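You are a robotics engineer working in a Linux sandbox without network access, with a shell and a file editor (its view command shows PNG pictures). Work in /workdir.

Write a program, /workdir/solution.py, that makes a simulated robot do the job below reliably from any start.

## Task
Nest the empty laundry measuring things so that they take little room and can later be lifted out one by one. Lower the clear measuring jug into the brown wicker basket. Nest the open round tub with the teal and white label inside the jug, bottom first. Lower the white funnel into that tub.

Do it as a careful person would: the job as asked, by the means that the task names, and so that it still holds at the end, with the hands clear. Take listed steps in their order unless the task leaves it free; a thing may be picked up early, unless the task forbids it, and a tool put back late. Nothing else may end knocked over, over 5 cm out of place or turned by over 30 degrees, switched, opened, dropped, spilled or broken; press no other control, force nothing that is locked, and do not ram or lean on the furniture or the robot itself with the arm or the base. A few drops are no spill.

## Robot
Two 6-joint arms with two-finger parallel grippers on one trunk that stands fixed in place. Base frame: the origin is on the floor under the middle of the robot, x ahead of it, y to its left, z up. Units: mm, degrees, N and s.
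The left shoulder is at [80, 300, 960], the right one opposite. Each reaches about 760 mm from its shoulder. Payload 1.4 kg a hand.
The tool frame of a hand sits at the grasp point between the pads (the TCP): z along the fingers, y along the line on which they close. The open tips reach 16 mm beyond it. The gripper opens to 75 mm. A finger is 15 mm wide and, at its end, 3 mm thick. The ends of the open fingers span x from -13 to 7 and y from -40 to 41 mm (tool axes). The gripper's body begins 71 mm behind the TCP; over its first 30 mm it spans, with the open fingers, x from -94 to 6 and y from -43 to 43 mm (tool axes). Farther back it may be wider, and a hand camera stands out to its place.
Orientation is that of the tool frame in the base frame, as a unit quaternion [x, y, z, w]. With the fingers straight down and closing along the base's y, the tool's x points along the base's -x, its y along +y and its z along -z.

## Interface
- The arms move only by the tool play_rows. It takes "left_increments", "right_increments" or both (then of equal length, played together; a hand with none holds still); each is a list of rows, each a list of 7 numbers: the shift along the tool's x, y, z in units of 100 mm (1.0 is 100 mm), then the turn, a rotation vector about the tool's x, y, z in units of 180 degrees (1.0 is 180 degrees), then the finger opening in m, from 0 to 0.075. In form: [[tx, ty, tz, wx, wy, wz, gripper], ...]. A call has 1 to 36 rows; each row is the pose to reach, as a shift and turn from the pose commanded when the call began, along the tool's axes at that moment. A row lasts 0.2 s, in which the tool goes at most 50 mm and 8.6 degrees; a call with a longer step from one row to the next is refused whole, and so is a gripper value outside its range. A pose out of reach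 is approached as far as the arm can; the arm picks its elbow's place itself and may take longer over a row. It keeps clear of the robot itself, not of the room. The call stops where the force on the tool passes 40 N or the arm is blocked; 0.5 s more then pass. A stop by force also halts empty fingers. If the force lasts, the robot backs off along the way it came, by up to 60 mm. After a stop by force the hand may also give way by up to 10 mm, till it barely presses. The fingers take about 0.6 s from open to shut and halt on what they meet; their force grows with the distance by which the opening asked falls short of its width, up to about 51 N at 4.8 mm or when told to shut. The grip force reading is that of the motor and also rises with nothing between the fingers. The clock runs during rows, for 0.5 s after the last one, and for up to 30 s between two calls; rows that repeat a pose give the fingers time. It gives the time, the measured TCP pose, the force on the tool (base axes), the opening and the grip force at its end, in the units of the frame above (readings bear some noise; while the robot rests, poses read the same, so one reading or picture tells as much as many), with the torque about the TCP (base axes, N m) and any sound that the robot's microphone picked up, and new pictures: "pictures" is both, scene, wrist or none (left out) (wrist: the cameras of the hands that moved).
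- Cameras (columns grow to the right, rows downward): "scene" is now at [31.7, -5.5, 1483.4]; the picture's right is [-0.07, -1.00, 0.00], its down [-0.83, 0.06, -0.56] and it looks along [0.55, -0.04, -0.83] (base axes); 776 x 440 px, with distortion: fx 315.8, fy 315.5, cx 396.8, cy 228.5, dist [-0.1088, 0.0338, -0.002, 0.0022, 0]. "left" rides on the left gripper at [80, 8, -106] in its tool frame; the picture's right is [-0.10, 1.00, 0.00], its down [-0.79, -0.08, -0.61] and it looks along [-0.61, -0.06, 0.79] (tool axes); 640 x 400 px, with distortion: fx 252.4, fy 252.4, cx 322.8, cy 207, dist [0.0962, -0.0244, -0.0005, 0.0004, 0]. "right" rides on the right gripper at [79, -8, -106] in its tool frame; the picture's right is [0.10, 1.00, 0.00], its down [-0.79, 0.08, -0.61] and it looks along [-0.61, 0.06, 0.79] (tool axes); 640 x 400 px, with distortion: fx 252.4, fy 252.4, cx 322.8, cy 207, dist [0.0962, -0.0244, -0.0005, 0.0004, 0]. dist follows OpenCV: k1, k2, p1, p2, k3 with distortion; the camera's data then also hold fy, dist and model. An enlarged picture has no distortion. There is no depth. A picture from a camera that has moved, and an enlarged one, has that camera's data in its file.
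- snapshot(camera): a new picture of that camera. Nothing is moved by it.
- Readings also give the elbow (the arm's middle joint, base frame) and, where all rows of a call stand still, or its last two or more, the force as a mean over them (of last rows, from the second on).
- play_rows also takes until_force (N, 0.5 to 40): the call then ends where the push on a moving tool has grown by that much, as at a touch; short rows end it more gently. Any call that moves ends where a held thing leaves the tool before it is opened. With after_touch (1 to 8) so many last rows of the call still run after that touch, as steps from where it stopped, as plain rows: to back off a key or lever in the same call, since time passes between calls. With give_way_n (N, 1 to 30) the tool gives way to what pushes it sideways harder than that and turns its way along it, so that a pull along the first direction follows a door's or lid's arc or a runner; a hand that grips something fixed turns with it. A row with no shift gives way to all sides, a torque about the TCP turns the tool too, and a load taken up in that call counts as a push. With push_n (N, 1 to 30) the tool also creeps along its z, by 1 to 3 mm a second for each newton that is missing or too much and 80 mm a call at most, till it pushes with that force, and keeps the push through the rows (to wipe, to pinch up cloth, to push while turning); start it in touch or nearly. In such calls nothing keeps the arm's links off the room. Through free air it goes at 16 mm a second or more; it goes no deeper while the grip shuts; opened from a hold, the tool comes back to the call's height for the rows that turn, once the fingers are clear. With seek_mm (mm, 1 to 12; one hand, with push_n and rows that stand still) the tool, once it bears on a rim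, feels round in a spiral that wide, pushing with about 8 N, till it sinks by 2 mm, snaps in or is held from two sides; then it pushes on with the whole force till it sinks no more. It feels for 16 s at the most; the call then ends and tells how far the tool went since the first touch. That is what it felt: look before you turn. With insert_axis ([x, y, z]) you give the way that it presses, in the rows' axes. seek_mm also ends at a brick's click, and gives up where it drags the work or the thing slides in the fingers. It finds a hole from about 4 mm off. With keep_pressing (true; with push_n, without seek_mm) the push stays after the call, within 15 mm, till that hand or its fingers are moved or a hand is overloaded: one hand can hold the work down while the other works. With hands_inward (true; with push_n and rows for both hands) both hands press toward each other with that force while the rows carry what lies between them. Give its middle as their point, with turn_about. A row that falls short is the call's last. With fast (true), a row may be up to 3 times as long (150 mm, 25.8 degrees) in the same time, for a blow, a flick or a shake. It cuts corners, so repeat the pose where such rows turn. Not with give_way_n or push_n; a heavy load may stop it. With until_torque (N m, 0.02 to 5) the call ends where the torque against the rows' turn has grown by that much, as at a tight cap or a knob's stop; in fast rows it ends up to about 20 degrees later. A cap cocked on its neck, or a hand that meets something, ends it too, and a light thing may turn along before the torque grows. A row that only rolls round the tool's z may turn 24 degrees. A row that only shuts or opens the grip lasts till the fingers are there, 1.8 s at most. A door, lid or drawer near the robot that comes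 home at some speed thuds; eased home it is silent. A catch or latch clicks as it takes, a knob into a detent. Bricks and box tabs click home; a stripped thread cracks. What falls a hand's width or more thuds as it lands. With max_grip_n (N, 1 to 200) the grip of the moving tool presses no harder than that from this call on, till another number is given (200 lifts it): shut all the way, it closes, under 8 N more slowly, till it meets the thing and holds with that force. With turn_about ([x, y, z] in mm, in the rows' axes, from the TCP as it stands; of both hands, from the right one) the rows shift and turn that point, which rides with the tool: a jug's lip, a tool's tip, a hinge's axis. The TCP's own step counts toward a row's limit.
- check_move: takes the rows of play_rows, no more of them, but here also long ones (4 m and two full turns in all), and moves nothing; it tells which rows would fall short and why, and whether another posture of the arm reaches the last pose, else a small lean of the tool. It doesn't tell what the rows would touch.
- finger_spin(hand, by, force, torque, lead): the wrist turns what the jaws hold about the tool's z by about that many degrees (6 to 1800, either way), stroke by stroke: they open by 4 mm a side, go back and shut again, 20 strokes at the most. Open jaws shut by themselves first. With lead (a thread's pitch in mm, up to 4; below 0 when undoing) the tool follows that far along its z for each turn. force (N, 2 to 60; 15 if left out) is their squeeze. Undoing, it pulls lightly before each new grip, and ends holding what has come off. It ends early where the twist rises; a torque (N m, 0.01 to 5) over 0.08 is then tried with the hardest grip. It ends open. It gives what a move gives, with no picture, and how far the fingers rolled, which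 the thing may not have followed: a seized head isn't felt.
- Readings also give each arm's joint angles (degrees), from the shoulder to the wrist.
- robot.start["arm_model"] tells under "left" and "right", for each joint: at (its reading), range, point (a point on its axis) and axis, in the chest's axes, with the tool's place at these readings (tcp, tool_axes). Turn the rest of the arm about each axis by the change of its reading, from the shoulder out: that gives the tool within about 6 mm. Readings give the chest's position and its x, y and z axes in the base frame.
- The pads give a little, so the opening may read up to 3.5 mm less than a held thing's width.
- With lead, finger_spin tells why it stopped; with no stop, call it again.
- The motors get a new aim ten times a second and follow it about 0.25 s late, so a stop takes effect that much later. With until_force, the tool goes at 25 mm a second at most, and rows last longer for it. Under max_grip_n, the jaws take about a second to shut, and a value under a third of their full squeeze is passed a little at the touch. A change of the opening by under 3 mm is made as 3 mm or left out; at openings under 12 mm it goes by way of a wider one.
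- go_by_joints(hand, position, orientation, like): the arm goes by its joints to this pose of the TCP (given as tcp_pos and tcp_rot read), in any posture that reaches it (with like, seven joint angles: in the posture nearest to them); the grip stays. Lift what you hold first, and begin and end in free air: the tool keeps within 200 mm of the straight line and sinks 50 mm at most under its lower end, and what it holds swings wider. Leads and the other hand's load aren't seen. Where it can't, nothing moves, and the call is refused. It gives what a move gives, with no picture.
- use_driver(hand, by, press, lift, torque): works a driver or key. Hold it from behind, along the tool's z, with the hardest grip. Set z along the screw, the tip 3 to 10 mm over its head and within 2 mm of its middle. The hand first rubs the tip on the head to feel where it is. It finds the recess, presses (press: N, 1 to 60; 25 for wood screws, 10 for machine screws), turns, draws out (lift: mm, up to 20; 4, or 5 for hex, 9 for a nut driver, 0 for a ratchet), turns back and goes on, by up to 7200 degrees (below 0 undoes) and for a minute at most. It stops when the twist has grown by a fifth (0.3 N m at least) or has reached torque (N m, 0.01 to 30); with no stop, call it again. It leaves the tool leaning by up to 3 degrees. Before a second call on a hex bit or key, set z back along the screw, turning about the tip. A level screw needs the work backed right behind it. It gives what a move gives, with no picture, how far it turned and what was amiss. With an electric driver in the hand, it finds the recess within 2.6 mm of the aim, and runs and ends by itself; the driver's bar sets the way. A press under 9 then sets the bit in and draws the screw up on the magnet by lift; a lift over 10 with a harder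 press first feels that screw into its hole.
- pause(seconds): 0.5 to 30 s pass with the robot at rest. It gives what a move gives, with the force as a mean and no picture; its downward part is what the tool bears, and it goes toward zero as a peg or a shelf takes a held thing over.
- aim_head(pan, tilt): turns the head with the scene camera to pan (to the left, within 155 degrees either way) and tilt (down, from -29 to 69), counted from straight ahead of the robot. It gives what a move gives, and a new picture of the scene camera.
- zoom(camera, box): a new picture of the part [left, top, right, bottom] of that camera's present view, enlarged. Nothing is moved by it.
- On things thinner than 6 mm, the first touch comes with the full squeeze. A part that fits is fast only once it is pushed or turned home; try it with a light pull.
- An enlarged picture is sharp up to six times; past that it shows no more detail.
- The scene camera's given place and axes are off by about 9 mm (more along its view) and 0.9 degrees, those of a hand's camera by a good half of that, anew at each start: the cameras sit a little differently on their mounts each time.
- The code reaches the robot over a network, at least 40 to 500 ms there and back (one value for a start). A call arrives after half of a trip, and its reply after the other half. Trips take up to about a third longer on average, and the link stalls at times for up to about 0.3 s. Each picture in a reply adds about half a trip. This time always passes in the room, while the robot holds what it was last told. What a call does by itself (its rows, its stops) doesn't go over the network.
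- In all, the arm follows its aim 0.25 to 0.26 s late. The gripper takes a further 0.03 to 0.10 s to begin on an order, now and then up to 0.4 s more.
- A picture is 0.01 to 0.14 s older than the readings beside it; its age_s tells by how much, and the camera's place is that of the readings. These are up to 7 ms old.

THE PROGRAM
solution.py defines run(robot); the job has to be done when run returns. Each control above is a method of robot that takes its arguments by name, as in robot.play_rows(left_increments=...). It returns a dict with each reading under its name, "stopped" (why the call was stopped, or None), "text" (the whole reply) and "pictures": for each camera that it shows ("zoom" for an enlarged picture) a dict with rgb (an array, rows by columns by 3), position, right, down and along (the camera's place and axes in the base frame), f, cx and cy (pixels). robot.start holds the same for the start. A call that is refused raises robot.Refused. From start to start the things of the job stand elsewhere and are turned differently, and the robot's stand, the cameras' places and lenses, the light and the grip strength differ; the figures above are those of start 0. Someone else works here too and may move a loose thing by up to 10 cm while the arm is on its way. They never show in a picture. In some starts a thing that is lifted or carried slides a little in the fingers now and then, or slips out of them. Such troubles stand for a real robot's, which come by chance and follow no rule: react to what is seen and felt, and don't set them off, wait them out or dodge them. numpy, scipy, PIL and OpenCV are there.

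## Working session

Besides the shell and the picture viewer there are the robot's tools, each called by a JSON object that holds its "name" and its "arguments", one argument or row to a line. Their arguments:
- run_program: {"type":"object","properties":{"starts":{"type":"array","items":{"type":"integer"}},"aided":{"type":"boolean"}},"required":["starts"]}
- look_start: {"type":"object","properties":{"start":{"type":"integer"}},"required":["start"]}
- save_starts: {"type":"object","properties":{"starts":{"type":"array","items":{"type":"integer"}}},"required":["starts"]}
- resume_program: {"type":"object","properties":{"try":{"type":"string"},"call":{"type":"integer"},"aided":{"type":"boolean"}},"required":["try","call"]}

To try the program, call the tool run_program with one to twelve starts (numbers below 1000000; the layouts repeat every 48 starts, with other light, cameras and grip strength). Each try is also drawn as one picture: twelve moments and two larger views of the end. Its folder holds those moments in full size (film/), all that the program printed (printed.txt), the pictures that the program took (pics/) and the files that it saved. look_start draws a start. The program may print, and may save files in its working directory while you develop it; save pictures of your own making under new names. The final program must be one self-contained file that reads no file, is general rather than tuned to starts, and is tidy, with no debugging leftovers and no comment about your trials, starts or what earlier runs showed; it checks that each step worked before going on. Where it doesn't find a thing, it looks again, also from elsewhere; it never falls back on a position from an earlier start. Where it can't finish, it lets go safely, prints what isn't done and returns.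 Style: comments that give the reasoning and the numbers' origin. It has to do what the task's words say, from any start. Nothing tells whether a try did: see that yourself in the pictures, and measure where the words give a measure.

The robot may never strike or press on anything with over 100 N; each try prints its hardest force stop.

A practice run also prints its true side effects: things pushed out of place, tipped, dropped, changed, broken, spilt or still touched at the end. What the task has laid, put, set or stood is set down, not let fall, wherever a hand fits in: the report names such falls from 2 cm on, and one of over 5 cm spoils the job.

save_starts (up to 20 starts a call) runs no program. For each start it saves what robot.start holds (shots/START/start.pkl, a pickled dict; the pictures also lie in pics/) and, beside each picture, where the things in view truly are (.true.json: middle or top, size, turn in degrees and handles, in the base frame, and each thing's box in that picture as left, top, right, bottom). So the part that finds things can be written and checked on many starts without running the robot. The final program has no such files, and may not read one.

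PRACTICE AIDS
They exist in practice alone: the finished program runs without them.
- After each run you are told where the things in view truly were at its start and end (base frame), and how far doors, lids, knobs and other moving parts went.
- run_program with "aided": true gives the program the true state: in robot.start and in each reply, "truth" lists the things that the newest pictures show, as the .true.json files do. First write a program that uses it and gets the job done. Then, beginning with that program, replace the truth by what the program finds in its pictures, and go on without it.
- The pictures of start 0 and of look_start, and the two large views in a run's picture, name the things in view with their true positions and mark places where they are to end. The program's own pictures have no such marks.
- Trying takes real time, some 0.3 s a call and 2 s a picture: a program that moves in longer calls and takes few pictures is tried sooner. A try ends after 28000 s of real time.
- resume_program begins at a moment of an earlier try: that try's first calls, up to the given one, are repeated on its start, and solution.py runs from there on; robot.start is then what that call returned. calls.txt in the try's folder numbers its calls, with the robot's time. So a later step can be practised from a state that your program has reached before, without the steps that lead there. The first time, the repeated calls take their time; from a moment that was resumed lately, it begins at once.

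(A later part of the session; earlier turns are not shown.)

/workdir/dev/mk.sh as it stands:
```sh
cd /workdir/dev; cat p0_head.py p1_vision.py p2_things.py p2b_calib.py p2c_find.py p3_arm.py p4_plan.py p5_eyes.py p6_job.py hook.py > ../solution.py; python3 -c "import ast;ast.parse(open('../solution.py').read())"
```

```bash
cd /workdir/dev; cat p2c_find.py p3_arm.py
```

```text
# ---------------------------------------------------------------- finding things in a picture

def lattice(half_x, half_y, step):
    xs, ys = (np.arange(-(half // step), half // step + 1) * step for half in (half_x, half_y))
    return np.stack(np.meshgrid(xs, ys, [0.0]), -1).reshape(-1, 3)


def likely_places(picture, kind, squares, allowed, fallen=False):
    """(match, pose) of an upright thing's body: the best in each 100 mm square of a region.
    A fallen tub is tried in every direction, and more coarsely to make up for that."""
    found, step = [], 7 if fallen else 4
    for square in squares:
        shifts = lattice(50, 50, step)
        places = square + shifts
        shifts = shifts[allowed(places) & picture.holds(picture.project(places + 0.8 * kind.height * UP))]
        if not len(shifts):
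            continue
        for pose in ([Pose.upright(square, yaw) * ON_ITS_SIDE for yaw in range(0, 360, 10)] if fallen
                     else [Pose.upright(square, bearing(square))]):
            scores = sweep(picture, kind.body, pose, shifts, 0.4 * step)
            found.append((scores.max(), pose.shifted(shifts[scores.argmax()])))
    return sorted(found, key=lambda one: -one[0])


def turned_to_fit(picture, kind, pose):
    """The pose, turned about its own axis so that the handle or tab lies where it shows."""
    if not kind.marks:
        return pose
    poses = [pose * Pose.upright(np.zeros(3), angle) for angle in np.arange(0, 360, 3.0)]

    def evidence(candidate):
        along, shown = alignment(picture, kind.marks, candidate, 0.8)
        # Marks that should show and don't count against a turn; hidden ones say nothing.
        return ((along - 0.15) * shown).sum()

    return max(poses, key=evidence)


def settled(picture, kind, pose, slack):
    """The pose and match of a thing that stands within slack (mm) of this pose."""
    shifts = lattice(slack, slack, 2)
    pose = pose.shifted(shifts[sweep(picture, kind.body, pose, shifts, 1.2).argmax()])
    pose = turned_to_fit(picture, kind, fit(picture, kind.body, pose, pose.p, [10, 10, 0, 0, 0, 0], reach=3)[0])
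    return fit(picture, kind.outline, pose, pose.p, [10, 10, 0, 0, 0, 5], reach=2)


def contrast(picture, image, ends, shifts, inner, outer):
    """How much brighter an image is inside a contour than outside, at many shifts. The strokes
    run anticlockwise as seen, and the image is read so many mm to their right."""
    points = ends.mean(1)
    right = np.cross(ends[:, 1] - ends[:, 0], picture.eye - points)
    right /= np.linalg.norm(right, axis=1, keepdims=True)
    inner, outer = (picture.project(points + distance * right + shifts[:, None]) for distance in (inner, outer))
    shown = picture.holds(inner) & picture.holds(outer)
    steps = (picture.sample(image, inner) - picture.sample(image, outer)).clip(-1, 1)
    return (steps * shown).sum(1) / np.maximum(shown.sum(1), 0.6 * shown.shape[1])


def basket_in(picture, middle, half_x, half_y):
    """The basket's pose and match. Along the far side and both ends, its rim must be wicker
    coloured and what lies just beyond must not."""
    wicker = np.clip((picture.brown - 0.16) / 0.24, 0, 1)
    best = Pose.upright(middle, 0), 0
    for step, shifts, angles in ((12, lattice(half_x, half_y, 12), np.arange(0, 180, 6.0)),
                                 (4, lattice(16, 16, 4), np.arange(-6, 7, 1.5)),
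                                 (1.5, lattice(5, 5, 1), np.arange(-1.5, 2, 0.5))):
        soft = cv2.GaussianBlur(wicker, (0, 0), 0.5 * step * picture.scale(middle))
        start, best = best[0], (None, -2)
        for angle in angles:
            pose = Pose.upright(start.p, start.yaw + angle)
            rope = pose(BASKET_ROPE)
            skyline = np.abs(wrap(bearing(rope[:, 1] - rope[:, 0]) - bearing(rope[:, 0] - picture.eye) + 90)) > 68
            scores = contrast(picture, soft, rope[skyline], shifts, 5.5 - step, 8.5 + step)  # the rope's radius is 7 mm
            if scores.max() > best[1]:
                best = pose.shifted(shifts[scores.argmax()]), scores.max()
    return best


def wall_in(picture):
    """The y of the room's wall at the counter's left end. Its foot shows as a dark, brownish band."""
    xs, ys = np.meshgrid(np.arange(550, 1100, 6.0), np.arange(450, 950, 3.0))
    pixels = picture.project(np.stack([xs, ys, 0 * xs + COUNTER], -1))
    band = np.median(picture.sample(picture.brown - picture.layers[0], pixels), axis=1)
    return ys[np.convolve(band - band.mean(), np.ones(9), "same").argmax(), 0]  # tile joints are narrower


def into_basket(picture, basket):
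    """The picture without what the basket's near wall hides."""
    rope = basket(BASKET_ROPE[:, 0] * [0.96, 0.94, 1])
    return picture.within(picture.area(np.r_[rope, rope + 200 * level(bearing(basket.p - picture.eye))], 0))


def haze(picture, basket):
    """The picture as it shows the clear jug in the basket. Wicker, lit or shaded, has a fixed
    share of blue to red; the jug adds grey, and so blue beyond that share."""
    floor = picture.project(basket(lattice(140, 90, 3) + BASKET_FLOOR * UP))
    red, _, blue = picture.sample(picture.rgb, floor[picture.holds(floor)]).T + 1
    share = np.percentile(blue / red, 30)
    grey = ((picture.rgb[..., 2] - share * picture.rgb[..., 0]) / np.median(red)).astype(np.float32)
    # Opening takes out the bright gaps of the weave, and leaves the jug's silhouette.
    size = int(6 * picture.scale(basket.p)) | 1
    solid = cv2.morphologyEx(cv2.GaussianBlur(grey, (0, 0), 1), cv2.MORPH_OPEN, np.ones((size, size)))
    return picture.showing([grey.clip(None, 0.33), 1.5 * solid.clip(None, 0.33)], 0.08)


def without_weave(picture, basket):
    """The picture as it shows white things in the basket: wicker is dark in blue, and opening
    takes out the bright gaps of the weave."""
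    size = int(6 * picture.scale(basket.p)) | 1
    blue = cv2.morphologyEx(cv2.GaussianBlur(picture.rgb[..., 2], (0, 0), 0.7), cv2.MORPH_OPEN, np.ones((size, size)))
    return picture.showing([np.log(blue + 60)], 0.02)


def jug_in_basket(picture, basket):
    """The pose and match of the jug, from a picture of its haze."""
    wicker = picture.within(picture.area(basket(BASKET_ROPE[:, 0]), 0))
    low, high = (48, 3), (59, 144)
    place = basket.p + BASKET_FLOOR * UP
    for step, shifts in ((8, lattice(112, 56, 6) @ basket.R.T), (4, lattice(12, 12, 2)), (2.5, lattice(4, 4, 1))):
        left, right = facing(picture.eye - place, low, high)
        sides = flanks(picture.eye - place, low, high)
        half = len(sides) // 2
        # Its thick foot is hazier than the rest, and so shows all round.
        contour = np.concatenate([arc(*high, right, left + 360), sides[:half, ::-1], arc(*low), sides[half:]])
        soft = cv2.GaussianBlur(picture.layers[1] / 0.175, (0, 0), 0.5 * step * picture.scale(place))
        scores = contrast(wicker, soft, contour + place, shifts, -step, step)
        place = place + shifts[scores.argmax()]
    return settled(picture, JUG, Pose.upright(place, 0), 6)[0], scores.max()


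def standing_in(picture, kind, basket):
    """The pose and match of the likeliest upright thing of this kind in the basket."""
    squares = basket.p + (BASKET_FLOOR + JUG_FOOT * (kind is TUB)) * UP + lattice(100, 100, 100)
    found = likely_places(picture, kind, squares, lambda places: inside_basket(basket, places) > 40)
    return settled(picture, kind, found[0][1], 8) if found else (basket, 0)


def is_white_inside(picture, tub):
    """The jug has nearly the tub's outline, but the wicker's brown shows through it."""
    mouth = picture.project(tub(lattice(28, 28, 4) + TUB.height * UP))
    return np.median(picture.sample(picture.brown, mouth)) < 0.08


def in_hand(picture, kind, expected, tool):
    """The pose and match of a held thing. The hand is up to 15 mm off its readings, and the
    thing may have slid and swung between the pads. Its size in the picture tells its height."""
    shifts, tries = lattice(21, 21, 3), []
    for slide in range(0, kind.slide + 1, 15):
        for angle in range(-24, 25, 6):
            pose = expected.shifted(-slide * UP).turned(angle * tool.R[:, 1], tool.p)
            scores = sweep(picture, kind.body, pose, shifts, 1.6)
            tries.append((scores.max() - 0.01 * abs(angle), pose, shifts[scores.argmax()]))
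    _, prior, shift = max(tries, key=lambda one: one[0])
    spread = [10, 10, kind.slide / 3, 2, 2, 3]
    return fit(picture, kind.outline, prior, tool.p, spread, prior.shifted(shift), reach=3)


def still_there(before, now, kind, pose):
    """What share of the edges by which a thing was found in one picture shows in a later one."""
    (then, seen), (still, shown) = (alignment(picture, kind.outline, pose, 1.2) for picture in (before, now))
    weight = then.clip(0) * seen * shown
    # The 2 keeps a thing that is all but hidden from counting as gone.
    return (weight @ still + 2) / (weight @ then + 2)


def spout_in(picture, tub):
    """The best match of the funnel's spout in the tub's mouth, which is all that shows of the
    funnel there. It rests on its tab, and so leans by about 19 degrees to any side."""
    mouth = picture.within(picture.area(tub(arc(TUB.radius - 3, TUB.height)[:, 0]), 0))
    leaning = Pose([-7, 0, 19], turn([0, 19, 0]))
    return max(sweep(mouth, funnel_spout, tub * Pose.upright(np.zeros(3), yaw) * leaning, lattice(14, 14, 1), 0.7).max()
               for yaw in range(0, 360, 20))


# ---------------------------------------------------------------- the arms

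ROOTS = {"left": np.array([60.0, 300.0, 960.0]), "right": np.array([60.0, -300.0, 960.0])}  # on the first joints
EMPTY_HANDED = 15, 0  # a leaning: by how many degrees at most, and about a point how far under the TCP


def aimed(heading, pitch):
    """The tool's axes with the fingers closing level, square to the heading, and leaning
    toward it by pitch from straight down. Leaning is what gives these arms their reach."""
    return turn(times(heading, UP)) @ turn(times(-pitch, [0, 1, 0])) @ np.diag([-1.0, 1.0, -1.0])


def reach(root, tool):
    """How far a tool pose lies inside the arm's reach. The lengths are those of the arm model:
    the wrist's centre is fixed to the tool and lies in the arm's upright plane; from there it
    is 74 mm to the fifth joint, 252.3 to the elbow and 264 to the shoulder."""
    wrist = tool([-43.5, 0, -166.6]) - root
    fingers = tool.R[..., 2]
    way = (fingers * level(bearing(wrist))).sum(-1) + 1j * fingers[..., 2]
    span = across(wrist) - 20 + 1j * wrist[..., 2] - 74 * way / np.abs(way)
    cosine = (np.abs(span) ** 2 + 252.3 ** 2 - 264 ** 2) / (2 * 252.3 * np.abs(span))
    fifth = wrap(np.degrees(np.angle(span / way) - np.arccos(cosine.clip(-1, 1))) - 13.7)
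    aside = rotated(tool.R.swapaxes(-1, -2), level(bearing(wrist) + 90))  # the plane's normal, in tool axes
    roll = wrap(bearing(aside) - 90)
    # The fifth joint ends at 88 degrees either way and the roll at 118; a degree counts as 4 mm.
    return np.minimum(516.3 - np.abs(span), 4 * np.minimum(88 - np.abs(fifth), 118 - np.abs(roll)))


def raised(root, tool, z, leaning=EMPTY_HANDED):
    """A tool pose moved straight up to a height. Reach shrinks with height, so where it must
    the hand leans farther outward; a degree gains it about 4 mm."""
    most, pivot = leaning
    high = tool.at_height(z)
    angle = ((np.minimum(reach(root, tool), 25) - reach(root, high)) / 4).clip(0, most)
    return high.turned(times(angle, level(bearing(tool.p - root) - 90)), high.p - pivot * UP).at_height(z)


def finger_points(opening):
    """The fingers' outer edges in the tool's frame. Each is a plate with a straight edge at
    x = 7 and a slanted one, and a rib that thickens from the 3 mm of its tip."""
    slanted = ((16, -8), (8, -14), (0, -20), (-10, -28), (-20, -37), (-30, -48), (-40, -60), (-55, -90))
    return np.array([(x, side * (opening / 2 + thick), z) for z, edge in slanted for side in (-1, 1)
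                     for x, thick in ((7, 3 + 0.3 * (16 - z)), (edge, 3))])


# The hand's camera, its stalk, the gripper's body and the wrist, as balls: x, y, z, radius.
BULK = np.array([(80, 0, -113, 20), (50, 0, -113, 12), (20, 0, -113, 12), (-44, 0, -120, 50), (-44, 0, -200, 50)])


class Arm:
    """The joints are soft and sticky, so the tool rests some millimetres off its command.
    Every move is therefore counted from where the tool has been read to be."""

    def __init__(self, robot, hand):
        self.robot, self.hand, self.root = robot, hand, ROOTS[hand]
        self.opening = 75
        self.read(robot.start)

    def read(self, reply):
        def reading(name):
            return np.array(reply[f"{self.hand}_{name}"], float)
        self.pose = Pose(reading("tcp_pos"), Rotation.from_quat(reading("tcp_rot")).as_matrix())
        self.elbow, self.gap, self.support = reading("elbow"), reading("opening"), reading("force")[2]
        self.stopped = reply["stopped"]

    @property
    def holds(self):
        """Shut on nothing, the fingers read under 1 mm; the thinnest wall reads as 3 mm."""
        return self.opening == 0 and self.gap > 1.5

    def play(self, rows):
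        self.read(self.robot.play_rows(**{f"{self.hand}_increments": rows}))

    def move(self, target, opening=None):
        """Go straight to a pose, easing in and out, at up to 45 mm and 8 degrees a row, and at
        about half of that speed while something is held."""
        self.opening = self.opening if opening is None else opening
        step = self.pose.inverse() * target
        shift, twist = step.p, turn_vector(step.R)
        pace = 25 if self.holds else 45
        count = min(int(1.5 * max(np.linalg.norm(shift) / pace, np.linalg.norm(twist) / 8)) + 2, 36)
        t = np.arange(1, count + 1) / count
        self.play([[*(part * shift / 100).tolist(), *(part * twist / 180).tolist(), self.opening / 1000]
                   for part in t * t * (3 - 2 * t)])

    def settle(self, target, opening=None, within=3.0):
        """Go to a pose and make up for what friction has kept back."""
        for _ in range(3):
            self.move(target, opening)
            if self.stopped or np.linalg.norm(target.p - self.pose.p) < within:
                break

    def set_fingers(self, opening):
        self.opening = opening
        self.play([[0, 0, 0, 0, 0, 0, opening / 1000]] * 2)

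    def feel_down(self, target, overshoot=0, leaning=EMPTY_HANDED):
        """Sink to a pose, and overshoot below it, in steps of 8 mm. Stop where something bears
        the hand: the tool stalls and the force rises, by about 0.85 N for each millimetre that
        is kept back. Returns how far above the pose the tool has ended."""
        bottom, free, stalls = target.p[2] - overshoot, [], 0
        while self.pose.p[2] > bottom + 2 and not self.stopped:
            before = self.pose.p[2]
            self.move(raised(self.root, target, max(before - 8, bottom - 1), leaning))
            if before - self.pose.p[2] > 3:
                free, stalls = free + [self.support], 0
                continue
            stalls += 1
            # Friction alone reads as up to 3 N on the way down.
            if self.support > (np.median(free) if free else 3) + 6 or stalls > 5:
                self.move(self.pose.shifted(7 * UP))  # takes the push off, and no more
                break
        return self.pose.p[2] - target.p[2]

    def hiding(self, picture):
        """The picture with this arm in the way: the fingers, the camera and its stalk, the
        gripper's body, the wrist and the forearm."""
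        parts = [(finger_points(self.gap), 4), (BULK[:1, :3], 22), (BULK[:3, :3], 9),
                 (np.array([(x, y, -85) for x in (-85, -3) for y in (-35, 35)] + [(-44, 0, -240)]), 25)]
        for points, margin in parts:
            picture = picture.behind(self.pose(points), margin)
        return picture.behind(np.array([self.pose([-44, 0, -220]), self.elbow]), 55)

    def park(self):
        """Fold the arm out to its side, where it hides nothing from the head camera."""
        heading = np.sign(self.root[1]) * 50
        self.move(Pose(self.root + 160 * level(heading), aimed(heading, 10)), 20)

    def withdraw(self):
        """Go straight up till the fingers clear every rim, and park."""
        self.settle(raised(self.root, self.pose, max(self.pose.p[2], 975)), within=8)
        self.park()
```

```bash
cd /workdir/dev; cat p4_plan.py
```

```text
# ---------------------------------------------------------------- planning

def least(values):
    return values.min(-1, keepdims=True)


def bulk_room(tool, distance):
    return least(distance(tool(BULK[:, :3])) - BULK[:, 3])


def room(tool, opening, distance):
    """The least distance of the whole hand from something."""
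    return np.minimum(least(distance(tool(finger_points(opening)))), bulk_room(tool, distance))


def from_things(wall, basket, cups):
    """The distance of points from the counter, the room's wall, the basket and upright round
    things, each given as (pose, radius, height). The wall is taken as 30 mm nearer than it is,
    since it would meet the corners of the gripper's body, which stand out of its ball."""
    def distance(points):
        y, z = points[..., 1], points[..., 2]
        wicker = np.maximum(np.abs(inside_basket(basket, points)) - BASKET_WALL, z - COUNTER - BASKET.height)
        sides = [np.maximum(across(points - pose.p) - radius, z - pose.p[2] - height) for pose, radius, height in cups]
        return np.min([z - COUNTER, wall - 30 - y, wicker] + sides, axis=0)
    return distance


def best_plan(weigh, *ranges):
    """Choose a plan's free numbers from their ranges. weigh gives a cost and a list of
    (margin, margin wanted). The ranges are sampled at random, then ever closer round the best
    samples. Returns the numbers, their cost and their least margin."""
    low, high = np.array(ranges, float).T
    chance = np.random.default_rng(0)
    samples = chance.uniform(low, high, (8000, len(low)))
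    for spread in (0.1, 0.05, 0.02, 0.01, 0):
        cost, margins = weigh(*samples.T[..., None])
        for margin, wanted in margins:
            cost = cost + 10 * (1 - margin / wanted).clip(0) ** 2
        order = np.argsort(cost[:, 0])[:40]
        best = samples[order[0]], cost[order[0], 0], min(margin[order[0], 0] for margin, _ in margins)
        scatter = spread * (high - low) * chance.normal(size=(40, 40, len(low)))
        scatter[0] = 0
        samples = (samples[order] + scatter).reshape(-1, len(low)).clip(low, high)
    return best


def heading_of(tool):
    return bearing(tool.R[..., 1]) - 90


def toward_held(tool, held):
    """The level way from the TCP to the axis of a thing that is held by its wall."""
    return level(bearing((tool * held).p - tool.p))


def in_sight(tool, point):
    """How far the gripper's body and the wrist keep off the head camera's line to a point."""
    line = (point - HEAD) / np.linalg.norm(point - HEAD, axis=-1, keepdims=True)
    return least(np.linalg.norm(np.cross(tool([(-44, 0, -110), (-44, 0, -200)]) - HEAD, line), axis=-1) - 55)


class Move:
    """A plan for one arm to take a thing and to put it where it belongs. `grip_at` and `end_at`
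    turn free numbers, from the ranges `grips` and `ends`, into a tool pose, a cost and margins.
    A swing is the angle from the arm's own bearing to the hand's heading. `held` is the thing's
    pose in the tool's frame. The margins wanted cover the hand's error of about 10 mm.

    The fingers come with `opening`, read within `gaps` when shut on the thing, and let go with
    `release`. While it is high up, the thing may be tipped about its foot by `leaning`, for the
    sake of reach. The hand feels down to `overshoot` under the planned end, and lets go only
    if the thing's foot is then within `allowance` of the height `rest` at which it will stay."""
    allowance = 47  # nothing is to fall by 50 mm, and heights are known to 3 mm

    def __init__(self, arm, poses, wall):
        self.arm, self.root, self.thing, self.wall = arm, arm.root, poses[self.kind], wall
        self.among(poses)
        numbers, self.cost, self.margin = best_plan(self.weighed, *self.grips, *self.ends)
        self.grip, self.numbers = self.grip_at(*numbers[:3])[0], numbers[3:]
        self.lifted = self.over(self.grip)

    def among(self, poses):
        self.poses = poses
        cups = [(pose, kind.radius + 3, kind.height) for kind, pose in poses.items() if kind not in (BASKET, self.kind)]
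        self.others = from_things(self.wall, poses[BASKET], cups)

    def weighed(self, *numbers):
        """A grip is only as good as the way of putting the thing down that it allows."""
        grip, cost, margins = self.grip_at(*numbers[:3])
        held = grip.inverse() * self.thing
        end_cost, end_margins = self.weighed_end(held, *numbers[3:])
        lifted = self.over(grip)
        cost = cost + end_cost + (numbers[0] / 60) ** 2 + ((lifted.tilt - grip.tilt) / 25) ** 2
        return cost, margins + end_margins + [
            (reach(self.root, grip), 25), (reach(self.root, lifted), 20), (room(grip, self.opening, self.others), 12)]

    def weighed_end(self, held, *numbers):
        end, cost, margins = self.end_at(held, *numbers)
        beside = self.beside(end)
        hidden = (self.kind.radius - in_sight(beside, (beside * held)([0, 0, self.kind.height / 2]))).clip(0)
        cost = cost + (numbers[0] / 60) ** 2 + (hidden / 25) ** 2 + ((beside.tilt - end.tilt) / 25) ** 2
        return cost, margins + [
            (reach(self.root, end), 25), (reach(self.root, self.over(end)), 20), (reach(self.root, beside), 20)]

    def end(self, held):
        """The tool's pose at which to let go. The plan is changed only if it has lost its room,
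        and then as little as will do."""
        def weigh(*numbers):
            cost, margins = self.weighed_end(held, *numbers)
            return cost + sum(((new - old) / 20) ** 2 for new, old in zip(numbers, self.numbers)), margins

        if min(margin.min() for margin, _ in weigh(*self.numbers[:, None, None])[1]) < min(self.margin, 0) - 2:
            self.numbers, _, margin = best_plan(weigh, *self.ends)
            if margin < -10:
                raise Setback(f"the {self.kind.name} can't be brought to its place as it is held")
        return self.end_at(held, *self.numbers)[0]

    def over(self, tool):
        """This pose at the height at which the thing passes 10 mm over the highest rim, even
        if it has slid to the fingertips."""
        return raised(self.root, tool, self.highest_rim + 10 + self.kind.height + 16, self.leaning)

    def ready(self, grip):
        """Where the open fingers wait, 40 mm over the thing, for a last look at it."""
        return raised(self.root, grip, self.thing.p[2] + self.kind.height + 40)

    def beside(self, end):
        """Where the head camera sees both the held thing and the place that it is to go."""
        return self.over(end).shifted([0, np.sign(self.root[1]) * 90, 0])

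    def standing(self, held, spot, swing):
        """The held thing upright at spot, turned so as to give the hand this swing."""
        return Pose.upright(spot, bearing(spot - self.root) + swing - heading_of(held.inverse()))


class CupMove(Move):
    """The jug and the tub are too wide for the gripper, so they are pinched by the wall."""
    grips = (-60, 60), (-1, 1), (15, 60)  # swing, left or right, pitch
    opening = 44  # leaves 20 mm on either side of the wall
    gaps = 1.5, 14  # the wall is 3 mm thick, and curves by up to 10 mm across the flat fingers

    def pinch(self, swing, side, pitch):
        """The fingers close along a radius and can only lean along the rim, so they take it
        on the left or the right, `depth` along the fingers under the rim. The hand is rolled
        by the wall's `slope`, which leaves the cup hanging upright."""
        heading = bearing(self.thing.p - self.root) + swing
        side = np.where(side < 0, -1, 1)
        rim = self.thing.p + times(side * (self.kind.radius - 2), level(heading + 90)) + self.kind.height * UP
        # The deeper the pinch, the farther the cup can slide before it is lost. The flat fingers
        # then cross the rim in a chord of 50 mm, whose middle falls back as they lean.
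        point = rim - times(self.depth * np.cos(np.radians(pitch)), UP) + times((pitch - 27) / 2, level(heading))
        return Pose(point, turn(times(-side * self.slope, level(heading))) @ aimed(heading, pitch))


class JugMove(CupMove):
    kind, into = JUG, BASKET
    depth, slope = 35, 4.0
    leaning = 12, 115
    release, overshoot = CupMove.opening, 15  # it is lowered till it stands
    rest = COUNTER + BASKET_FLOOR
    allowance = JUG.slide + 10  # it stands even if it has slid unseen; the basket's rim is 120 mm higher
    highest_rim = COUNTER + BASKET.height
    ends = (-50, 50), (-100, 100), (-45, 45)  # swing, place along and across the basket

    def grip_at(self, swing, side, pitch):
        tool = self.pinch(swing, side, pitch)
        # The handle takes up the first 35 degrees of the rim either way, fingers included,
        # and the spout the last 52. A degree is a millimetre there.
        angle = np.abs(wrap(heading_of(tool) + np.copysign(90, side) - self.thing.yaw))
        return tool, ((pitch - 28) / 25) ** 2, [(angle - 35, 20), (128 - angle, 15)]

    def end_at(self, held, swing, along, aside):
        basket = self.poses[BASKET]
        spot = basket(np.stack([along, aside, 0 * along + BASKET_FLOOR], -1))
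        jug = self.standing(held, spot, swing)
        tool = jug * held.inverse()
        footprint = np.r_[JUG.radius * level(np.arange(0, 360, 30.0)), [(102, -12, 0), (102, 12, 0)]]
        free = least(inside_basket(basket, jug(footprint))) - BASKET_WALL
        # Both arms have to work here later, and do so best within 500 mm of their roots.
        far = sum(((across(spot - root) - 500).clip(0) / 50) ** 2 for root in ROOTS.values())
        return tool, far + (along / 120) ** 2, [(free, 25), (room(tool, self.opening, self.others), 12)]


class TubMove(CupMove):
    kind, into = TUB, JUG
    # There is no room for a finger between the nested walls, so the tub goes the last 30 mm by
    # itself, guided by the jug. A deeper pinch would make that more.
    depth, slope = 28, 2.7
    release, overshoot = 12, 0
    rest = JugMove.rest + JUG_FOOT
    leaning = 0, 0  # it must go in straight
    highest_rim = JugMove.rest + JUG.height
    ends = ((-50, 50),)  # swing

    def grip_at(self, swing, side, pitch):
        return self.pinch(swing, side, pitch), ((pitch - 28) / 25) ** 2, []

    def end_at(self, held, swing):
        jug = self.poses[JUG]
        tub = self.standing(held, jug.p + JUG_FOOT * UP, swing)
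        tool = tub * held.inverse()
        # The gap round the tub is 5 mm. Setting the tub 3 mm off centre makes room for the outer
        # finger, which thickens so fast that the TCP can go no more than 6 mm under the jug's rim.
        tool = tool.shifted(3 * toward_held(tool, held))
        tool = tool.at_height(np.maximum(tool.p[..., 2], jug.p[2] + JUG.height - 6))
        return tool, 0, [(room(tool, 12, from_things(self.wall, self.poses[BASKET], [])), 12)]


class RightingMove(CupMove):
    """A tub that has fallen on its side is pinched through its mouth, and stood up where it lay.
    Here the grip's swing goes round the tub's axis, from a side wall up to the top one."""
    kind, into = TUB, BASKET  # it is the basket's wall that it has to keep clear of
    depth, slope = TubMove.depth, TubMove.slope
    release, overshoot = CupMove.opening, 15
    rest, leaning, highest_rim = COUNTER, EMPTY_HANDED, JugMove.highest_rim
    grips = (-100, 100), (-1, 1), (15, 62)
    ends = (-50, 50), (-60, 60), (-60, 60)  # swing, shift along x and y

    def ready(self, grip):
        """70 mm back along the fingers, their tips are out of the mouth."""
        return grip * Pose([0, 0, -70], np.eye(3))

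    def grip_at(self, swing, side, pitch):
        upright = Pose.upright(self.thing.p, bearing(self.thing.p - self.root))
        tool = self.thing * upright.inverse() * self.pinch(swing, side, pitch)
        ready = self.ready(tool)
        return tool, ((pitch - 40) / 25) ** 2, [
            (reach(self.root, ready), 25), (reach(self.root, self.over(ready)), 20),
            (room(ready, self.opening, self.others), 12)]

    def beside(self, end):
        return self.over(end)

    def end_at(self, held, swing, x, y):
        spot = self.thing([0, 0, TUB.height / 2]) * [1, 1, 0] + np.stack([x, y, 0 * x + COUNTER], -1)
        tool = self.standing(held, spot, swing) * held.inverse()
        free = self.others(spot + TUB.height * UP) - TUB.radius
        return tool, (np.hypot(x, y) / 25) ** 2, [(free, 30), (room(tool, self.opening, self.others), 12)]


class FunnelMove(Move):
    """The funnel stands on its mouth and is taken by the spout. With its tab it is 91 mm long,
    and the tub narrows from 100 to 88 mm: level, it would wedge half way down. It goes in
    tipped by 22 degrees toward the tab, which shortens it to 85 mm, and ends loose on the floor."""
    kind, into = FUNNEL, TUB
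    opening, gaps = 60, (10, 21)  # the spout is 12 to 17 mm thick
    release, overshoot = 26, 10  # wider, the fingers would bear on the tub's rim
    leaning = 15, 75
    rest = TubMove.rest + 2 + 20  # the tub's floor, and how far the tipped tab hangs under the mouth's middle
    highest_rim = TubMove.highest_rim
    grips = (-70, 70), (-1, 1), (12, 64)  # swing, unused, pitch
    ends = (-60, 60), (-15, 15), (0, 42)  # swing, tip across the tab, height over the tub's floor

    def grip_at(self, swing, _, pitch):
        heading = bearing(self.thing.p - self.root) + swing
        # The pads are wider behind the TCP, so the spout is taken 3 mm behind it.
        point = self.thing.p + 3 * level(heading) + 75 * UP
        return Pose(point, aimed(heading, pitch)), ((pitch - 35) / 40) ** 2, []

    def end_at(self, held, swing, aside, height):
        tub, jug = self.poses[TUB], self.poses[JUG]
        tip = turn(np.stack([aside, 0 * aside + 22, 0 * aside], -1))
        # Set back by 7 mm, mouth and tab together are centred in the tub.
        upright = self.standing(held, tub.at_height(self.rest + height).p, swing)
        tool = upright * Pose([-7, 0, 0], tip) * held.inverse()
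        # A point of the fingers is free if it is within a rim or above it.
        fingers = tool(finger_points(18))
        mouths = [(least(np.maximum(kind.radius - 2 - across(offset), offset[..., 2] - kind.height)), 3)
                  for offset, kind in ((fingers - tub.p, TUB), (fingers - jug.p, JUG))]
        return tool, (height / 15) ** 2 + (aside / 15) ** 2, mouths + [(bulk_room(tool, self.others), 10)]
```

```bash
cd /workdir/dev; cat p5_eyes.py p6_job.py hook.py
```

```text
# ---------------------------------------------------------------- looking
# Where things are is kept in a dict of poses by kind. Each limit on a match lies between what
# the thing gives when it is there and what wicker, tiles and cloth give by chance.

def in_basket(poses, kind):
    return kind in poses and inside_basket(poses[BASKET], poses[kind].p) > 0


def nested(poses, kind):
    """Whether a thing is where the job wants it. Side by side, two would be twice as far apart."""
    if kind is JUG:
        return in_basket(poses, JUG)
    outer = JUG if kind is TUB else TUB
    return nested(poses, outer) and kind in poses and across(poses[kind].p - poses[outer].p) < 45


class Eyes:
    """The head camera, helped by those of the hands where it misses something."""
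    TILT = 55  # shows the counter from its near edge to beyond the arms' reach

    def __init__(self, robot, arms):
        self.robot, self.arms, self.found_in = robot, arms, {}
        self.error = np.zeros(6)
        turns = (-35, 40), (35, 40), (0, 20), (0, self.TILT)
        self.error = mount_error([self.aim(pan, tilt) for pan, tilt in turns])
        self.wall = wall_in(self.told.remounted(self.error))
        note('wall', None, self.wall)

    def aim(self, pan, tilt=TILT):
        self.told = Picture(self.robot.aim_head(pan=pan, tilt=tilt)["pictures"]["scene"])
        return self.past_arms(self.told.remounted(self.error))

    def past_arms(self, picture):
        for arm in self.arms:
            picture = arm.hiding(picture)
        return picture

    def close_up(self, point, half):
        """An enlarged picture of what lies within half (mm) of a point."""
        true = self.told.remounted(self.error)
        size, reach_px = np.array([true.width, true.height]), half * true.scale(point)
        middle = true.project(point).clip(0, size)
        box = np.r_[middle - reach_px, middle + reach_px].clip(0, np.tile(size, 2))
        reply = self.robot.zoom(camera="scene", box=box.astype(int).tolist())
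        picture = Picture(reply["pictures"]["zoom"], self.told.white)
        picture.eye, picture.axes = true.eye, picture.axes @ self.told.axes.T @ true.axes
        return self.past_arms(picture)

    def basket_view(self, basket):
        return self.close_up(basket.p + 90 * UP, 170)

    def view_of(self, kind, pose, margin=45):
        return self.close_up(pose([0, 0, kind.height / 2]), margin + kind.height / 2)

    def hand_view(self, arm):
        """A picture of this arm's half of the counter, from its hand."""
        arm.move(Pose(arm.root + [220, 0, 40], aimed(0, 10)))
        picture = Picture(self.robot.snapshot(camera=arm.hand)["pictures"][arm.hand])
        arm.park()
        return picture

    def survey(self):
        """The poses of all the things that can be found. While one is missing it is looked for
        again, with the head turned to either side and then from the hands."""
        best = {}
        for pan, from_hands in ((0, False), (20, False), (-20, False), (0, True)):
            best = max(best, self.look_round(pan, from_hands), key=len)
            if len(best) == 4:
                break
        if pan:
            self.aim(0)
        return best

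    def look_round(self, pan, from_hands):
        poses = self.basket_with_contents(pan)
        if not poses or len(poses) == 4:
            return poses
        if from_hands:
            # A hand camera is coarse and may be some degrees off, which is 40 mm on the counter,
            # so it only suggests places, and the head tests and measures them.
            tiles, slack, count = [self.hand_view(arm) for arm in self.arms], 40, 5
        else:
            tiles, slack, count = [self.close_up(np.array([510, y, COUNTER + 50]), 240) for y in (-330, 330)], 12, 2
        for kind in (TUB, FUNNEL, JUG):  # the faintest last, when the others' places are ruled out
            if kind not in poses:
                self.look_on_counter(kind, poses, tiles, slack, count)
        if TUB not in poses and not from_hands:
            self.look_on_counter(TUB, poses, tiles, slack, count, fallen=True)
        return poses

    def basket_with_contents(self, pan=0):
        rough = basket_in(self.aim(pan), np.array([550, 0, COUNTER]), 180, 500)[0]
        view = self.basket_view(rough)
        basket, match = basket_in(view, rough.p, 24, 24)
        note('basket', basket, match)
        if match < BASKET.sure:
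            return {}
        poses, inside = {BASKET: basket}, into_basket(view, basket)
        tub, match = standing_in(inside, TUB, basket)
        note('nested tub', tub, match)
        if match > TUB.sure and is_white_inside(inside, tub):
            poses[TUB], self.found_in[TUB] = tub, inside
            note('hole', None, spout_in(inside, tub))
            if spout_in(inside, tub) > FUNNEL.sure:
                poses[FUNNEL] = tub
            inside = inside.behind(tub(TUB.hull()), 3)
            if FUNNEL not in poses:  # it may have missed the tub
                view = without_weave(inside, basket)
                funnel, match = standing_in(view, FUNNEL, basket)
                note('loose funnel', funnel, match)
                if match > 0.8 * FUNNEL.sure:
                    poses[FUNNEL], self.found_in[FUNNEL] = funnel, view
        self.found_in[JUG] = haze(inside, basket)
        jug, match = jug_in_basket(self.found_in[JUG], basket)
        note('nested jug', jug, match)
        if match > 0.85 * JUG.sure and (TUB not in poses or across(jug.p - tub.p) > 100):
            poses[JUG] = jug
        elif TUB in poses:
            poses[JUG] = tub.shifted(-JUG_FOOT * UP)  # round the tub, the jug hardly shows
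        return poses

    def look_on_counter(self, kind, poses, tiles, slack, count, fallen=False):
        """Look closely at so many of the likeliest places in the tiles, and enter the thing if it is there."""
        hull = poses[BASKET](BASKET_HULL)

        def free(places):
            return np.all([across(places - pose.p) > 80 for other, pose in poses.items() if other is not BASKET]
                          + [inside_basket(poses[BASKET], places) < -30], axis=0)

        squares = np.array([550, 0, COUNTER]) + lattice(200, 700, 100)
        places = [found for tile in tiles
                  for found in likely_places(tile.behind(hull, 8), kind, squares, free, fallen)]
        for _, place in sorted(places, key=lambda one: -one[0])[:count]:
            view = self.view_of(kind, place, 33 + slack).behind(hull, 8)
            pose, match = settled(view, kind, place, slack)
            note('counter ' + kind.name, pose, match)
            if match > kind.sure:
                poses[kind], self.found_in[kind] = pose, view
                return

    def unmoved(self, kind, poses, carried=None):
        """Whether a thing is still where it was found. `carried` is (kind, pose) of a held thing."""
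        pose, basket = poses[kind], poses[BASKET]
        view = self.basket_view(basket) if in_basket(poses, kind) else self.view_of(kind, pose)
        if carried:
            view = view.behind(carried[1](carried[0].hull()), 8)
        if kind is BASKET:
            now, match = basket_in(view, basket.p, 24, 24)
            note('unmoved basket', now, match)
            return match > 0.7 * BASKET.sure and across(now.p - basket.p) < 8
        if kind is JUG and in_basket(poses, JUG):
            view = haze(into_basket(view, basket), basket)
        if kind is FUNNEL and in_basket(poses, FUNNEL):
            view = without_weave(view, basket)
        note('unmoved ' + kind.name, pose, still_there(self.found_in[kind], view, kind, pose))
        return still_there(self.found_in[kind], view, kind, pose) > 0.45

    def held(self, kind, expected, tool):
        """The pose of a held thing as it is seen, or as expected if it can't be made out."""
        pose, match = in_hand(self.view_of(kind, expected), kind, expected, tool)
        note('expected ' + kind.name, expected, 0)
        note('held ' + kind.name, pose, match)
        return pose if match > 0.4 else expected

    def came_along(self, kind, put, lifted):
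        """Whether a thing shows better where the hand would have lifted it than where it was put."""
        view = self.close_up(put.p + kind.height * UP, 130)
        there, here = (sweep(view, kind.body, pose, lattice(12, 12, 2), 1.2).max() for pose in (put, lifted))
        note('along ' + kind.name, None, there, here)
        return here > max(there, 0.8 * kind.sure)


# ---------------------------------------------------------------- the job

class Setback(Exception):
    """A step did not work out; the job goes on from a fresh look at the counter."""


class Impasse(Exception):
    """Going on would not help, or would do harm."""


class Job:
    def __init__(self, robot):
        self.arms = [Arm(robot, hand) for hand in ROOTS]
        for arm in self.arms:
            arm.move(Pose(arm.pose.p + 90 * UP, aimed(0, 15)))  # the hands start as low as the things' rims
            arm.park()
        self.eyes = Eyes(robot, self.arms)
        self.poses = {}

    def left_to_do(self):
        """Look at everything afresh. Returns the steps whose result does not show, in their order."""
        self.poses = self.eyes.survey()
        return [step for step in (JugMove, TubMove, FunnelMove) if not nested(self.poses, step.kind)]

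    def transfer(self, step):
        """Move one thing to its place, with the arm that is better placed for it."""
        for kind in (BASKET, step.kind):
            if kind not in self.poses:
                raise Impasse(f"the {kind.name} can't be found")
        if self.poses[step.kind].tilt > 45:
            step = RightingMove
        move = min((step(arm, self.poses, self.eyes.wall) for arm in self.arms), key=lambda move: move.cost)
        note('plan', None, move.arm.hand, 180 - move.grip.tilt, move.margin, *move.numbers)
        if move.margin < -10:  # up to there, the hand's model errs on the safe side
            raise Impasse(f"no hand can get at the {step.kind.name}")
        try:
            self.put(move, self.take(move))
        except Setback:
            self.set_back(move)
            move.arm.withdraw()
            raise
        move.arm.withdraw()

    def go(self, move, target, within=5, opening=None):
        """Move through free air, and see that it was free and that nothing was lost on the way."""
        arm = move.arm
        arm.settle(target, opening, within)
        self.check_hold(move)
        if arm.stopped:
            raise Setback(f"the {arm.hand} arm was stopped on its way")

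    def check_hold(self, move):
        if move.arm.opening == 0 and not move.arm.holds:
            raise Setback(f"the {move.kind.name} has slipped out of the fingers")

    def take(self, move):
        """Grip the thing and lift it. Returns its pose in the tool's frame."""
        arm, name = move.arm, move.kind.name
        ready = move.ready(move.grip)
        self.go(move, move.over(ready), within=30, opening=move.opening)
        self.go(move, ready, within=3)
        if not self.eyes.unmoved(move.kind, self.poses):
            raise Setback(f"the {name} is no longer where it was seen")
        if isinstance(move, RightingMove):
            self.go(move, move.grip, within=3)
        elif arm.feel_down(move.grip) > 5:
            raise Setback(f"the fingers met something on their way to the {name}")
        arm.set_fingers(0)
        note('grip', None, arm.pose.p[2] - move.grip.p[2], arm.gap)
        if not move.gaps[0] < arm.gap < move.gaps[1]:
            arm.set_fingers(move.opening)
            arm.move(ready)
            raise Setback(f"the fingers did not shut on the {name} as they should")
        held = arm.pose.inverse() * move.thing
        self.go(move, move.lifted)
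        return held

    def put(self, move, held):
        """Bring the held thing to its place. If that place has moved or is missed, look again."""
        arm = move.arm
        for _ in range(4):
            held = self.line_up(move, held)
            if self.eyes.unmoved(move.into, self.poses, (move.kind, arm.pose * held)) and self.lower(move, held):
                return self.let_go(move, held)
            note('AGAIN', None, 0)
            self.go(move, move.over(arm.pose))
            self.go(move, move.lifted, within=20)  # from there, the arm hides nothing of the basket
            self.poses.update(self.eyes.basket_with_contents())
            move.among(self.poses)
        raise Setback(f"the {move.kind.name} does not get down to its place")

    def line_up(self, move, held):
        """Bring the thing beside its place and see how it hangs, till the plan holds still."""
        arm = move.arm
        for looks in range(3):
            beside = move.beside(move.end(held))
            step = arm.pose.inverse() * beside
            # Over a short step, the errors of the hand's readings stay what they were.
            if looks and np.linalg.norm(step.p) < 25 and np.linalg.norm(turn_vector(step.R)) < 10:
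                break
            self.go(move, beside)
            if move.kind is JUG:  # too faint to be measured so, and the basket has room to spare
                break
            held = arm.pose.inverse() * self.eyes.held(move.kind, arm.pose * held, arm.pose)
        return held

    def lower(self, move, held):
        """Lower the thing by feel. Returns whether it got down to its place."""
        arm, end = move.arm, move.end(held)
        self.go(move, move.over(end), within=3)
        note('over ' + move.kind.name, arm.pose * held, 0, fresh=1)
        short = arm.feel_down(end, move.overshoot, move.leaning)
        if move.into is JUG and 15 < short < 45:
            # About 30 mm short, the tub is well in and the outer fingertip stands on the jug's
            # rim. A step by the width of the gap between the two walls takes it off.
            note('SIDESTEP', None, short)
            end = end.shifted(5 * toward_held(end, held))
            self.go(move, end.at_height(arm.pose.p[2] + 10))
            arm.feel_down(end, move.overshoot, move.leaning)
        self.check_hold(move)
        note('down ' + move.kind.name, arm.pose * held, arm.pose.p[2] - end.p[2], *move.numbers, (arm.pose * held).p[2] - move.rest, fresh=1)
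        return (arm.pose * held).p[2] - move.rest < move.allowance

    def let_go(self, move, held):
        arm = move.arm
        if move.into is not JUG:
            return arm.set_fingers(move.release)
        # The outer finger has no room to open, so the hand gives way toward the tub's middle.
        inward = toward_held(arm.pose, held)
        opening = max(move.release, arm.gap + 6)
        arm.move(arm.pose.shifted(4 * inward), opening)
        arm.set_fingers(opening)
        note('free tub', arm.pose * held, arm.gap, fresh=1)
        # That finger is a wedge between tub and jug, and could lift both. Rolling the hand
        # inward about the fingertip takes it off both walls. A lift of 55 mm then shows whether
        # it is free, with the jug still deep in the basket if it is not.
        seated, low = self.poses[JUG].shifted(JUG_FOOT * UP), arm.pose
        for roll in (12, 20, 26):
            rolled = low.turned(roll * np.cross(UP, inward), low([0, 0, 16]) - opening / 2 * inward)
            arm.settle(rolled)
            arm.settle(rolled.shifted(55 * UP), within=6)
            if not self.eyes.came_along(TUB, seated, seated.shifted(arm.pose.p - rolled.p)):
                return
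            note('HANGS', None, 0)
        arm.settle(rolled)
        raise Impasse("the tub clings to the open fingers, so the hand stays where it is")

    def set_back(self, move):
        """Stand what the hand still holds where it was taken from, and open the fingers."""
        arm = move.arm
        if arm.holds:
            arm.settle(move.over(arm.pose), within=8)
            arm.settle(move.lifted)
            arm.feel_down(move.grip, 10, move.leaning)
        if arm.opening == 0:
            arm.set_fingers(move.opening)


def run(robot):
    job = Job(robot)
    steps = job.left_to_do()
    for _ in range(9):  # the three steps, and six more tries among them
        if not steps:
            break
        try:
            job.transfer(steps[0])
        except Setback as why:
            note('SETBACK', None, str(why))
            print(f"Looking again: {why}.")
        except Impasse as why:
            note('SETBACK', None, str(why))
            print(f"Giving up: {why}.")
            break
        steps = job.left_to_do()
    for step in steps:
        print(f"Not done: the {step.kind.name} is not seen in the {step.into.name}.")


# ---- dev hook
import pickle, json
LOG=open('log.txt','w'); MOVES=open('moves.txt','w')
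NAME={JUG:'measuring jug',TUB:'empty stain powder tub',FUNNEL:'funnel',BASKET:'wicker basket'}
class Spy:
    def __init__(s,r): s.r=r; s.start=r.start; s.truth={}; s.n=0; s.arms=[]; s.t=0
    def __getattr__(s,name):
        def call(**kw):
            rep=getattr(s.r,name)(**kw); s.t=rep.get('t',s.t)
            for t in rep.get('truth') or []: s.truth[t['name']]=t
            if rep.get('pictures'):
                s.n+=1; arms={a.hand:dict(p=a.pose.p,R=a.pose.R,elbow=a.elbow,gap=a.gap) for a in s.arms}
                tag='head' if s.n<5 else name
                pickle.dump({'rep':rep,'arms':arms,'truth':dict(s.truth)},open(f'{s.n:03d}_{tag}.pkl','wb'))
            return rep
        return call
_init=Arm.__init__
def init(self,robot,hand): _init(self,robot,hand); SPY.arms.append(self)
Arm.__init__=init
_play=Arm.play
def play(self,rows,*a):
    _play(self,rows,*a)
    print(SPY.t,self.hand[0],len(rows),self.pose.p.round(1),'Fz',self.support,'gap',self.gap,self.stopped,file=MOVES,flush=True)
    if self.stopped: note('STOP',None,self.stopped)
Arm.play=play
def note(tag,pose,*vals,fresh=0):
    if fresh and SPY.truth: SPY.snapshot(camera='scene')
    row=dict(tag=tag,n=SPY.n,t=SPY.t,vals=[v if isinstance(v,str) else round(float(v),2) for v in vals])
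    k=[k for k in NAME if k.name==tag.split()[-1]]
    if pose is not None:
        row['p']=pose.p.tolist(); row['R']=pose.R.tolist()
        if k and NAME[k[0]] in SPY.truth:
            k=k[0]; t=SPY.truth[NAME[k]]
            row['err']=(pose([{JUG:15,FUNNEL:7.5}.get(k,0),0,k.height/2])-t['centre']).round().tolist()
            dy=wrap(pose.yaw-t['yaw']); row['dyaw']=round(float(0 if k is TUB else wrap(2*dy)/2 if k is BASKET else dy)); row['tilt']=[round(float(pose.tilt)),t['tilt']]; row['foot']=t['foot_top_z'][0]
    row['truth']={k.name:[*t['centre'],t['yaw'],t['tilt']] for k in NAME for t in [SPY.truth.get(NAME[k])] if t}
    print(json.dumps(row),file=LOG,flush=True)
_run=run
def run(robot):
    global SPY
    SPY=Spy(robot); _run(SPY); note('END',None)
```

```bash
cd /workdir/dev; sh mk.sh; ls ../runs | tail -20; cat ../runs/045_start323/calls.txt | sed -n 1,400p | awk '{print}' | cut -c1-110 | grep -n -i "aim_head" ; cat ../runs/045_start323/printed.txt; cat tip.py
```

```text
042_start48046
042_start500467
042_start575881
042_start651291
042_start726705
042_start802120
042_start877532
043_start802120
044_start288
044_start291
044_start293
044_start300
044_start320
044_start323
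045_start288
045_start291
045_start295
045_start323
045_start328
045_start332
5:5 11.0 s aim_head
6:6 13.2 s aim_head
7:7 14.9 s aim_head
8:8 16.7 s aim_head
9:9 18.3 s aim_head
70:70 108.6 s aim_head
132:132 203.7 s aim_head
191:191 323.9 s aim_head
202:202 349.5 s aim_head
212:212 372.9 s aim_head
222:222 396.6 s aim_head
232:232 419.6 s aim_head
242:242 443.1 s aim_head
253:253 468.1 s aim_head
Looking again: laid down.
Looking again: the left arm was stopped on its way.
Looking again: the left arm was stopped on its way.
Looking again: the left arm was stopped on its way.
Looking again: the left arm was stopped on its way.
Looking again: the left arm was stopped on its way.
Looking again: the left arm was stopped on its way.
Not done: the tub is not seen in the jug.
Not done: the funnel is not seen in the tub.


# ---- dev: lay the tub down first
_transfer=Job.transfer; TIPPED=[]
def transfer(self,step):
    if step is TubMove and not TIPPED:
        TIPPED.append(1); arm=self.arms[0]; T=self.poses[TUB]; g=np.random.default_rng(int(T.p[0]+T.p[1])//20)
        for _ in range(30):
            P=dict(self.poses); P[TUB]=Pose.upright(T.p+[0,25,0],g.uniform(150,310))*ON_ITS_SIDE; m=RightingMove(arm,P)
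            if m.margin>0: break
        note('lay',None,bearing(P[TUB].R[:,2]),m.margin)
        held=m.grip.inverse()*P[TUB]; up=m.standing(held,T.p,0)*held.inverse()
        arm.settle(m.over(up),44,20); arm.settle(up.shifted(70*UP)); arm.feel_down(up); arm.set_fingers(0)
        arm.settle(m.over(up)); arm.settle(m.lifted); arm.feel_down(m.grip,5,(0,0)); arm.set_fingers(44); arm.settle(m.ready(arm.pose)); arm.withdraw()
        raise Setback('laid down')
    return _transfer(self,step)
Job.transfer=transfer
```

```bash
cd /workdir/dev; cat lg.py; cat an.py; cat t33.py; python3 lg.py . ../runs/045_start323 | cut -c1-200 | head -70
```

```text
import sys,json,re
def rows(f): return [json.loads(l) for l in open(f+'/log.txt')]
def show(r):
    o=f"{r['n']}:{r['tag']} "+' '.join(str(v) for v in r['vals'])
    if 'err' in r: o+=' e'+','.join(str(int(x)) for x in r['err'])+(f" y{r['dyaw']}" if r['dyaw'] else '')+(f" t{r['tilt'][0]}/{r['tilt'][1]}" if any(r['tilt']) else '')
    if r['tag'].startswith('down') and 'foot' in r: o+=f" z{r['foot']:.0f}"
    return o
if __name__=='__main__':
    pat=sys.argv[1]
    for f in sys.argv[2:]:
        print('==',f.split('/')[-1],' | '.join(show(r) for r in rows(f) if re.search(pat,r['tag'])))
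"""anomalies and ranges over runs"""
import sys,collections,numpy as np
from lg import rows,show
R=collections.defaultdict(list)
for f in sys.argv[1:]:
    rs=rows(f); odd=[]; seen=collections.Counter()
    for r in rs:
        t,v=r['tag'],r['vals']; e=r.get('err'); big=e and np.linalg.norm(e)
        if t in('SETBACK','STOP','HANGS'): odd.append(f"{r['n']}:{t} "+(v[0][:52] if t!='HANGS' else ''))
        elif t.startswith(('counter','nested','loose','basket')):
            R[t+(' true' if big is not None and big<30 else ' false')].append(v[0])
            if big and 6<big<30 and t!='nested jug': odd.append(show(r))
        elif t=='hole':
            T,F=r['truth']['tub'],r['truth'].get('funnel',[0,0]); R['hole '+str(bool(np.hypot(T[0]-F[0],T[1]-F[1])<45))].append(v[0])
        elif t.startswith('unmoved'):
            R[t+(' true' if big<12 or (t=='unmoved jug' and big<32) else ' moved')].append(v[0])
        elif t.startswith('held'):
            R[t].append(v[0]); R[t+' err'].append(round(big,1))
        elif t.startswith('over'): R[t+' err'].append(round(np.hypot(*e[:2]),1))
        elif t.startswith('down'):
            R[t+' short'].append(v[0]); R[t+' fall'].append(r['foot']-{'jug':757,'tub':762,'funnel':764}[t.split()[1]]); seen[t]+=1
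            if seen[t]>1 or v[0]>10: odd.append(show(r))
        elif t.startswith('along'): R['along there'].append(v[0]); R['along here'].append(v[1])
        elif t=='grip': R['gap '+('funnel' if v[1]>10 else 'cup')].append(v[1])
    if odd: print(f.split('/')[-1],' | '.join(odd))
print('; '.join(f"{k} n{len(v)} {min(v):g}..{max(v):g}" for k,v in sorted(R.items())))
from t8 import *
E=[]
for r in [r for r in RUNS if r>'020']:
    L=calibrated(r); d,p=L(G(r+'/[0-9][0-9][0-9]_head.pkl')[-1]); t=d['truth'].get('top left built-in cupboard drawer')
    E.append(wall_in(p)-(t['centre'][1] if t else np.nan))
print(len(E),np.nanmin(E),np.nanmax(E),np.isnan(E).sum())
for s in (0,5,12,18,27):
  o=''
  for gap in (150,125,100,80,55):
    P=layout(s); P[JUG]=Pose.upright(P[BASKET].p+[0,-40,7],0); P[TUB]=Pose.upright([P[TUB].p[0],wall(s)-gap,750],0); m=TubMove(A('left'),P,wall(s))
    o+=f" | {gap}: {'out' if m.grip.p[1]>P[TUB].p[1] else 'in'} {desc(m.root,m.grip)} e{m.numbers[0]:.0f} m{m.margin:.0f}"
  print(s,o)
== 045_start323 6:basket 0.99 e0,-1,0 | 6:nested tub 0.17 e28,-548,10 | 6:nested jug 0.15 e1,198,8 y96 | 9:counter tub 0.92 e0,0,-1 | 10:counter funnel 0.82 e-2,-1,1 y-1 | 11:counter jug 0.68 e-1,-3,0
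```

{"name": "resume_program", "arguments": {
  "try": "045_start323",
  "call": 191,
  "aided": true
}}

```text
start 323: the program ran to its end; ended at 512 s after 123 calls; force stops 0; side effects: none; picture: runs/046_start323/film.png
truly, at the start (base frame, mm): measuring jug middle [480.0, -210.0, 822.0], turned 131.0 degrees; wicker basket middle [450.0, 100.0, 815.0], turned -90.0 degrees; empty stain powder tub middle [475.0, 527.0, 813.0], turned 32.0 degrees; funnel middle [439.0, -490.0, 792.0], turned 94.0 degrees; top left built-in cupboard drawer middle [509.0, 413.0, 556.0], slid to 0.0 (shut 0.0, open 353.0)
truly, at the end (base frame, mm): measuring jug middle [445.0, 46.0, 830.0], turned -137.0 degrees; wicker basket middle [450.0, 100.0, 815.0], turned -90.0 degrees; empty stain powder tub middle [455.0, 55.0, 825.0], turned 154.0 degrees; funnel middle [450.0, 44.0, 820.0], turned -117.0 degrees
truly, parts that move: top left built-in cupboard drawer slides from 0 (shut) to 353 (open) mm: 0 at the start, 0 to 0 on the way, 0 at the end; work light rocker turns from -7 (shut) to 7 (open) degrees: 7 at the start, 7 to 7 on the way, 7 at the end; top right built-in cupboard drawer slides from 0 (shut) to 353 (open) mm: 0 at the start, 0 to 0 on the way, 0 at the end
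```

```bash
cd /workdir/dev; cat ../runs/046_start323/printed.txt; python3 lg.py 'wall|plan|grip|SETB|STOP|down|counter' ../runs/046_start323
```

```text
== 046_start323 4:wall 681.0 | 9:counter tub 0.96 e0,-1,-1 | 10:counter funnel 0.82 e-2,-1,1 y-1 | 10:plan left 41.5 11.8 -0.7 | 11:grip -1.81 5.9 | 15:down tub 1.2 -0.7 31.45 e1,-2,-2 z794 | 22:counter funnel 0.82 e-2,-1,1 y-1 | 22:plan right 12.0 2.76 22.91 -1.17 14.37 | 23:grip -1.4 14.0 | 27:down funnel -8.66 22.91 -1.17 14.37 5.67 e-3,-5,3 y1 t22/18 z768
```

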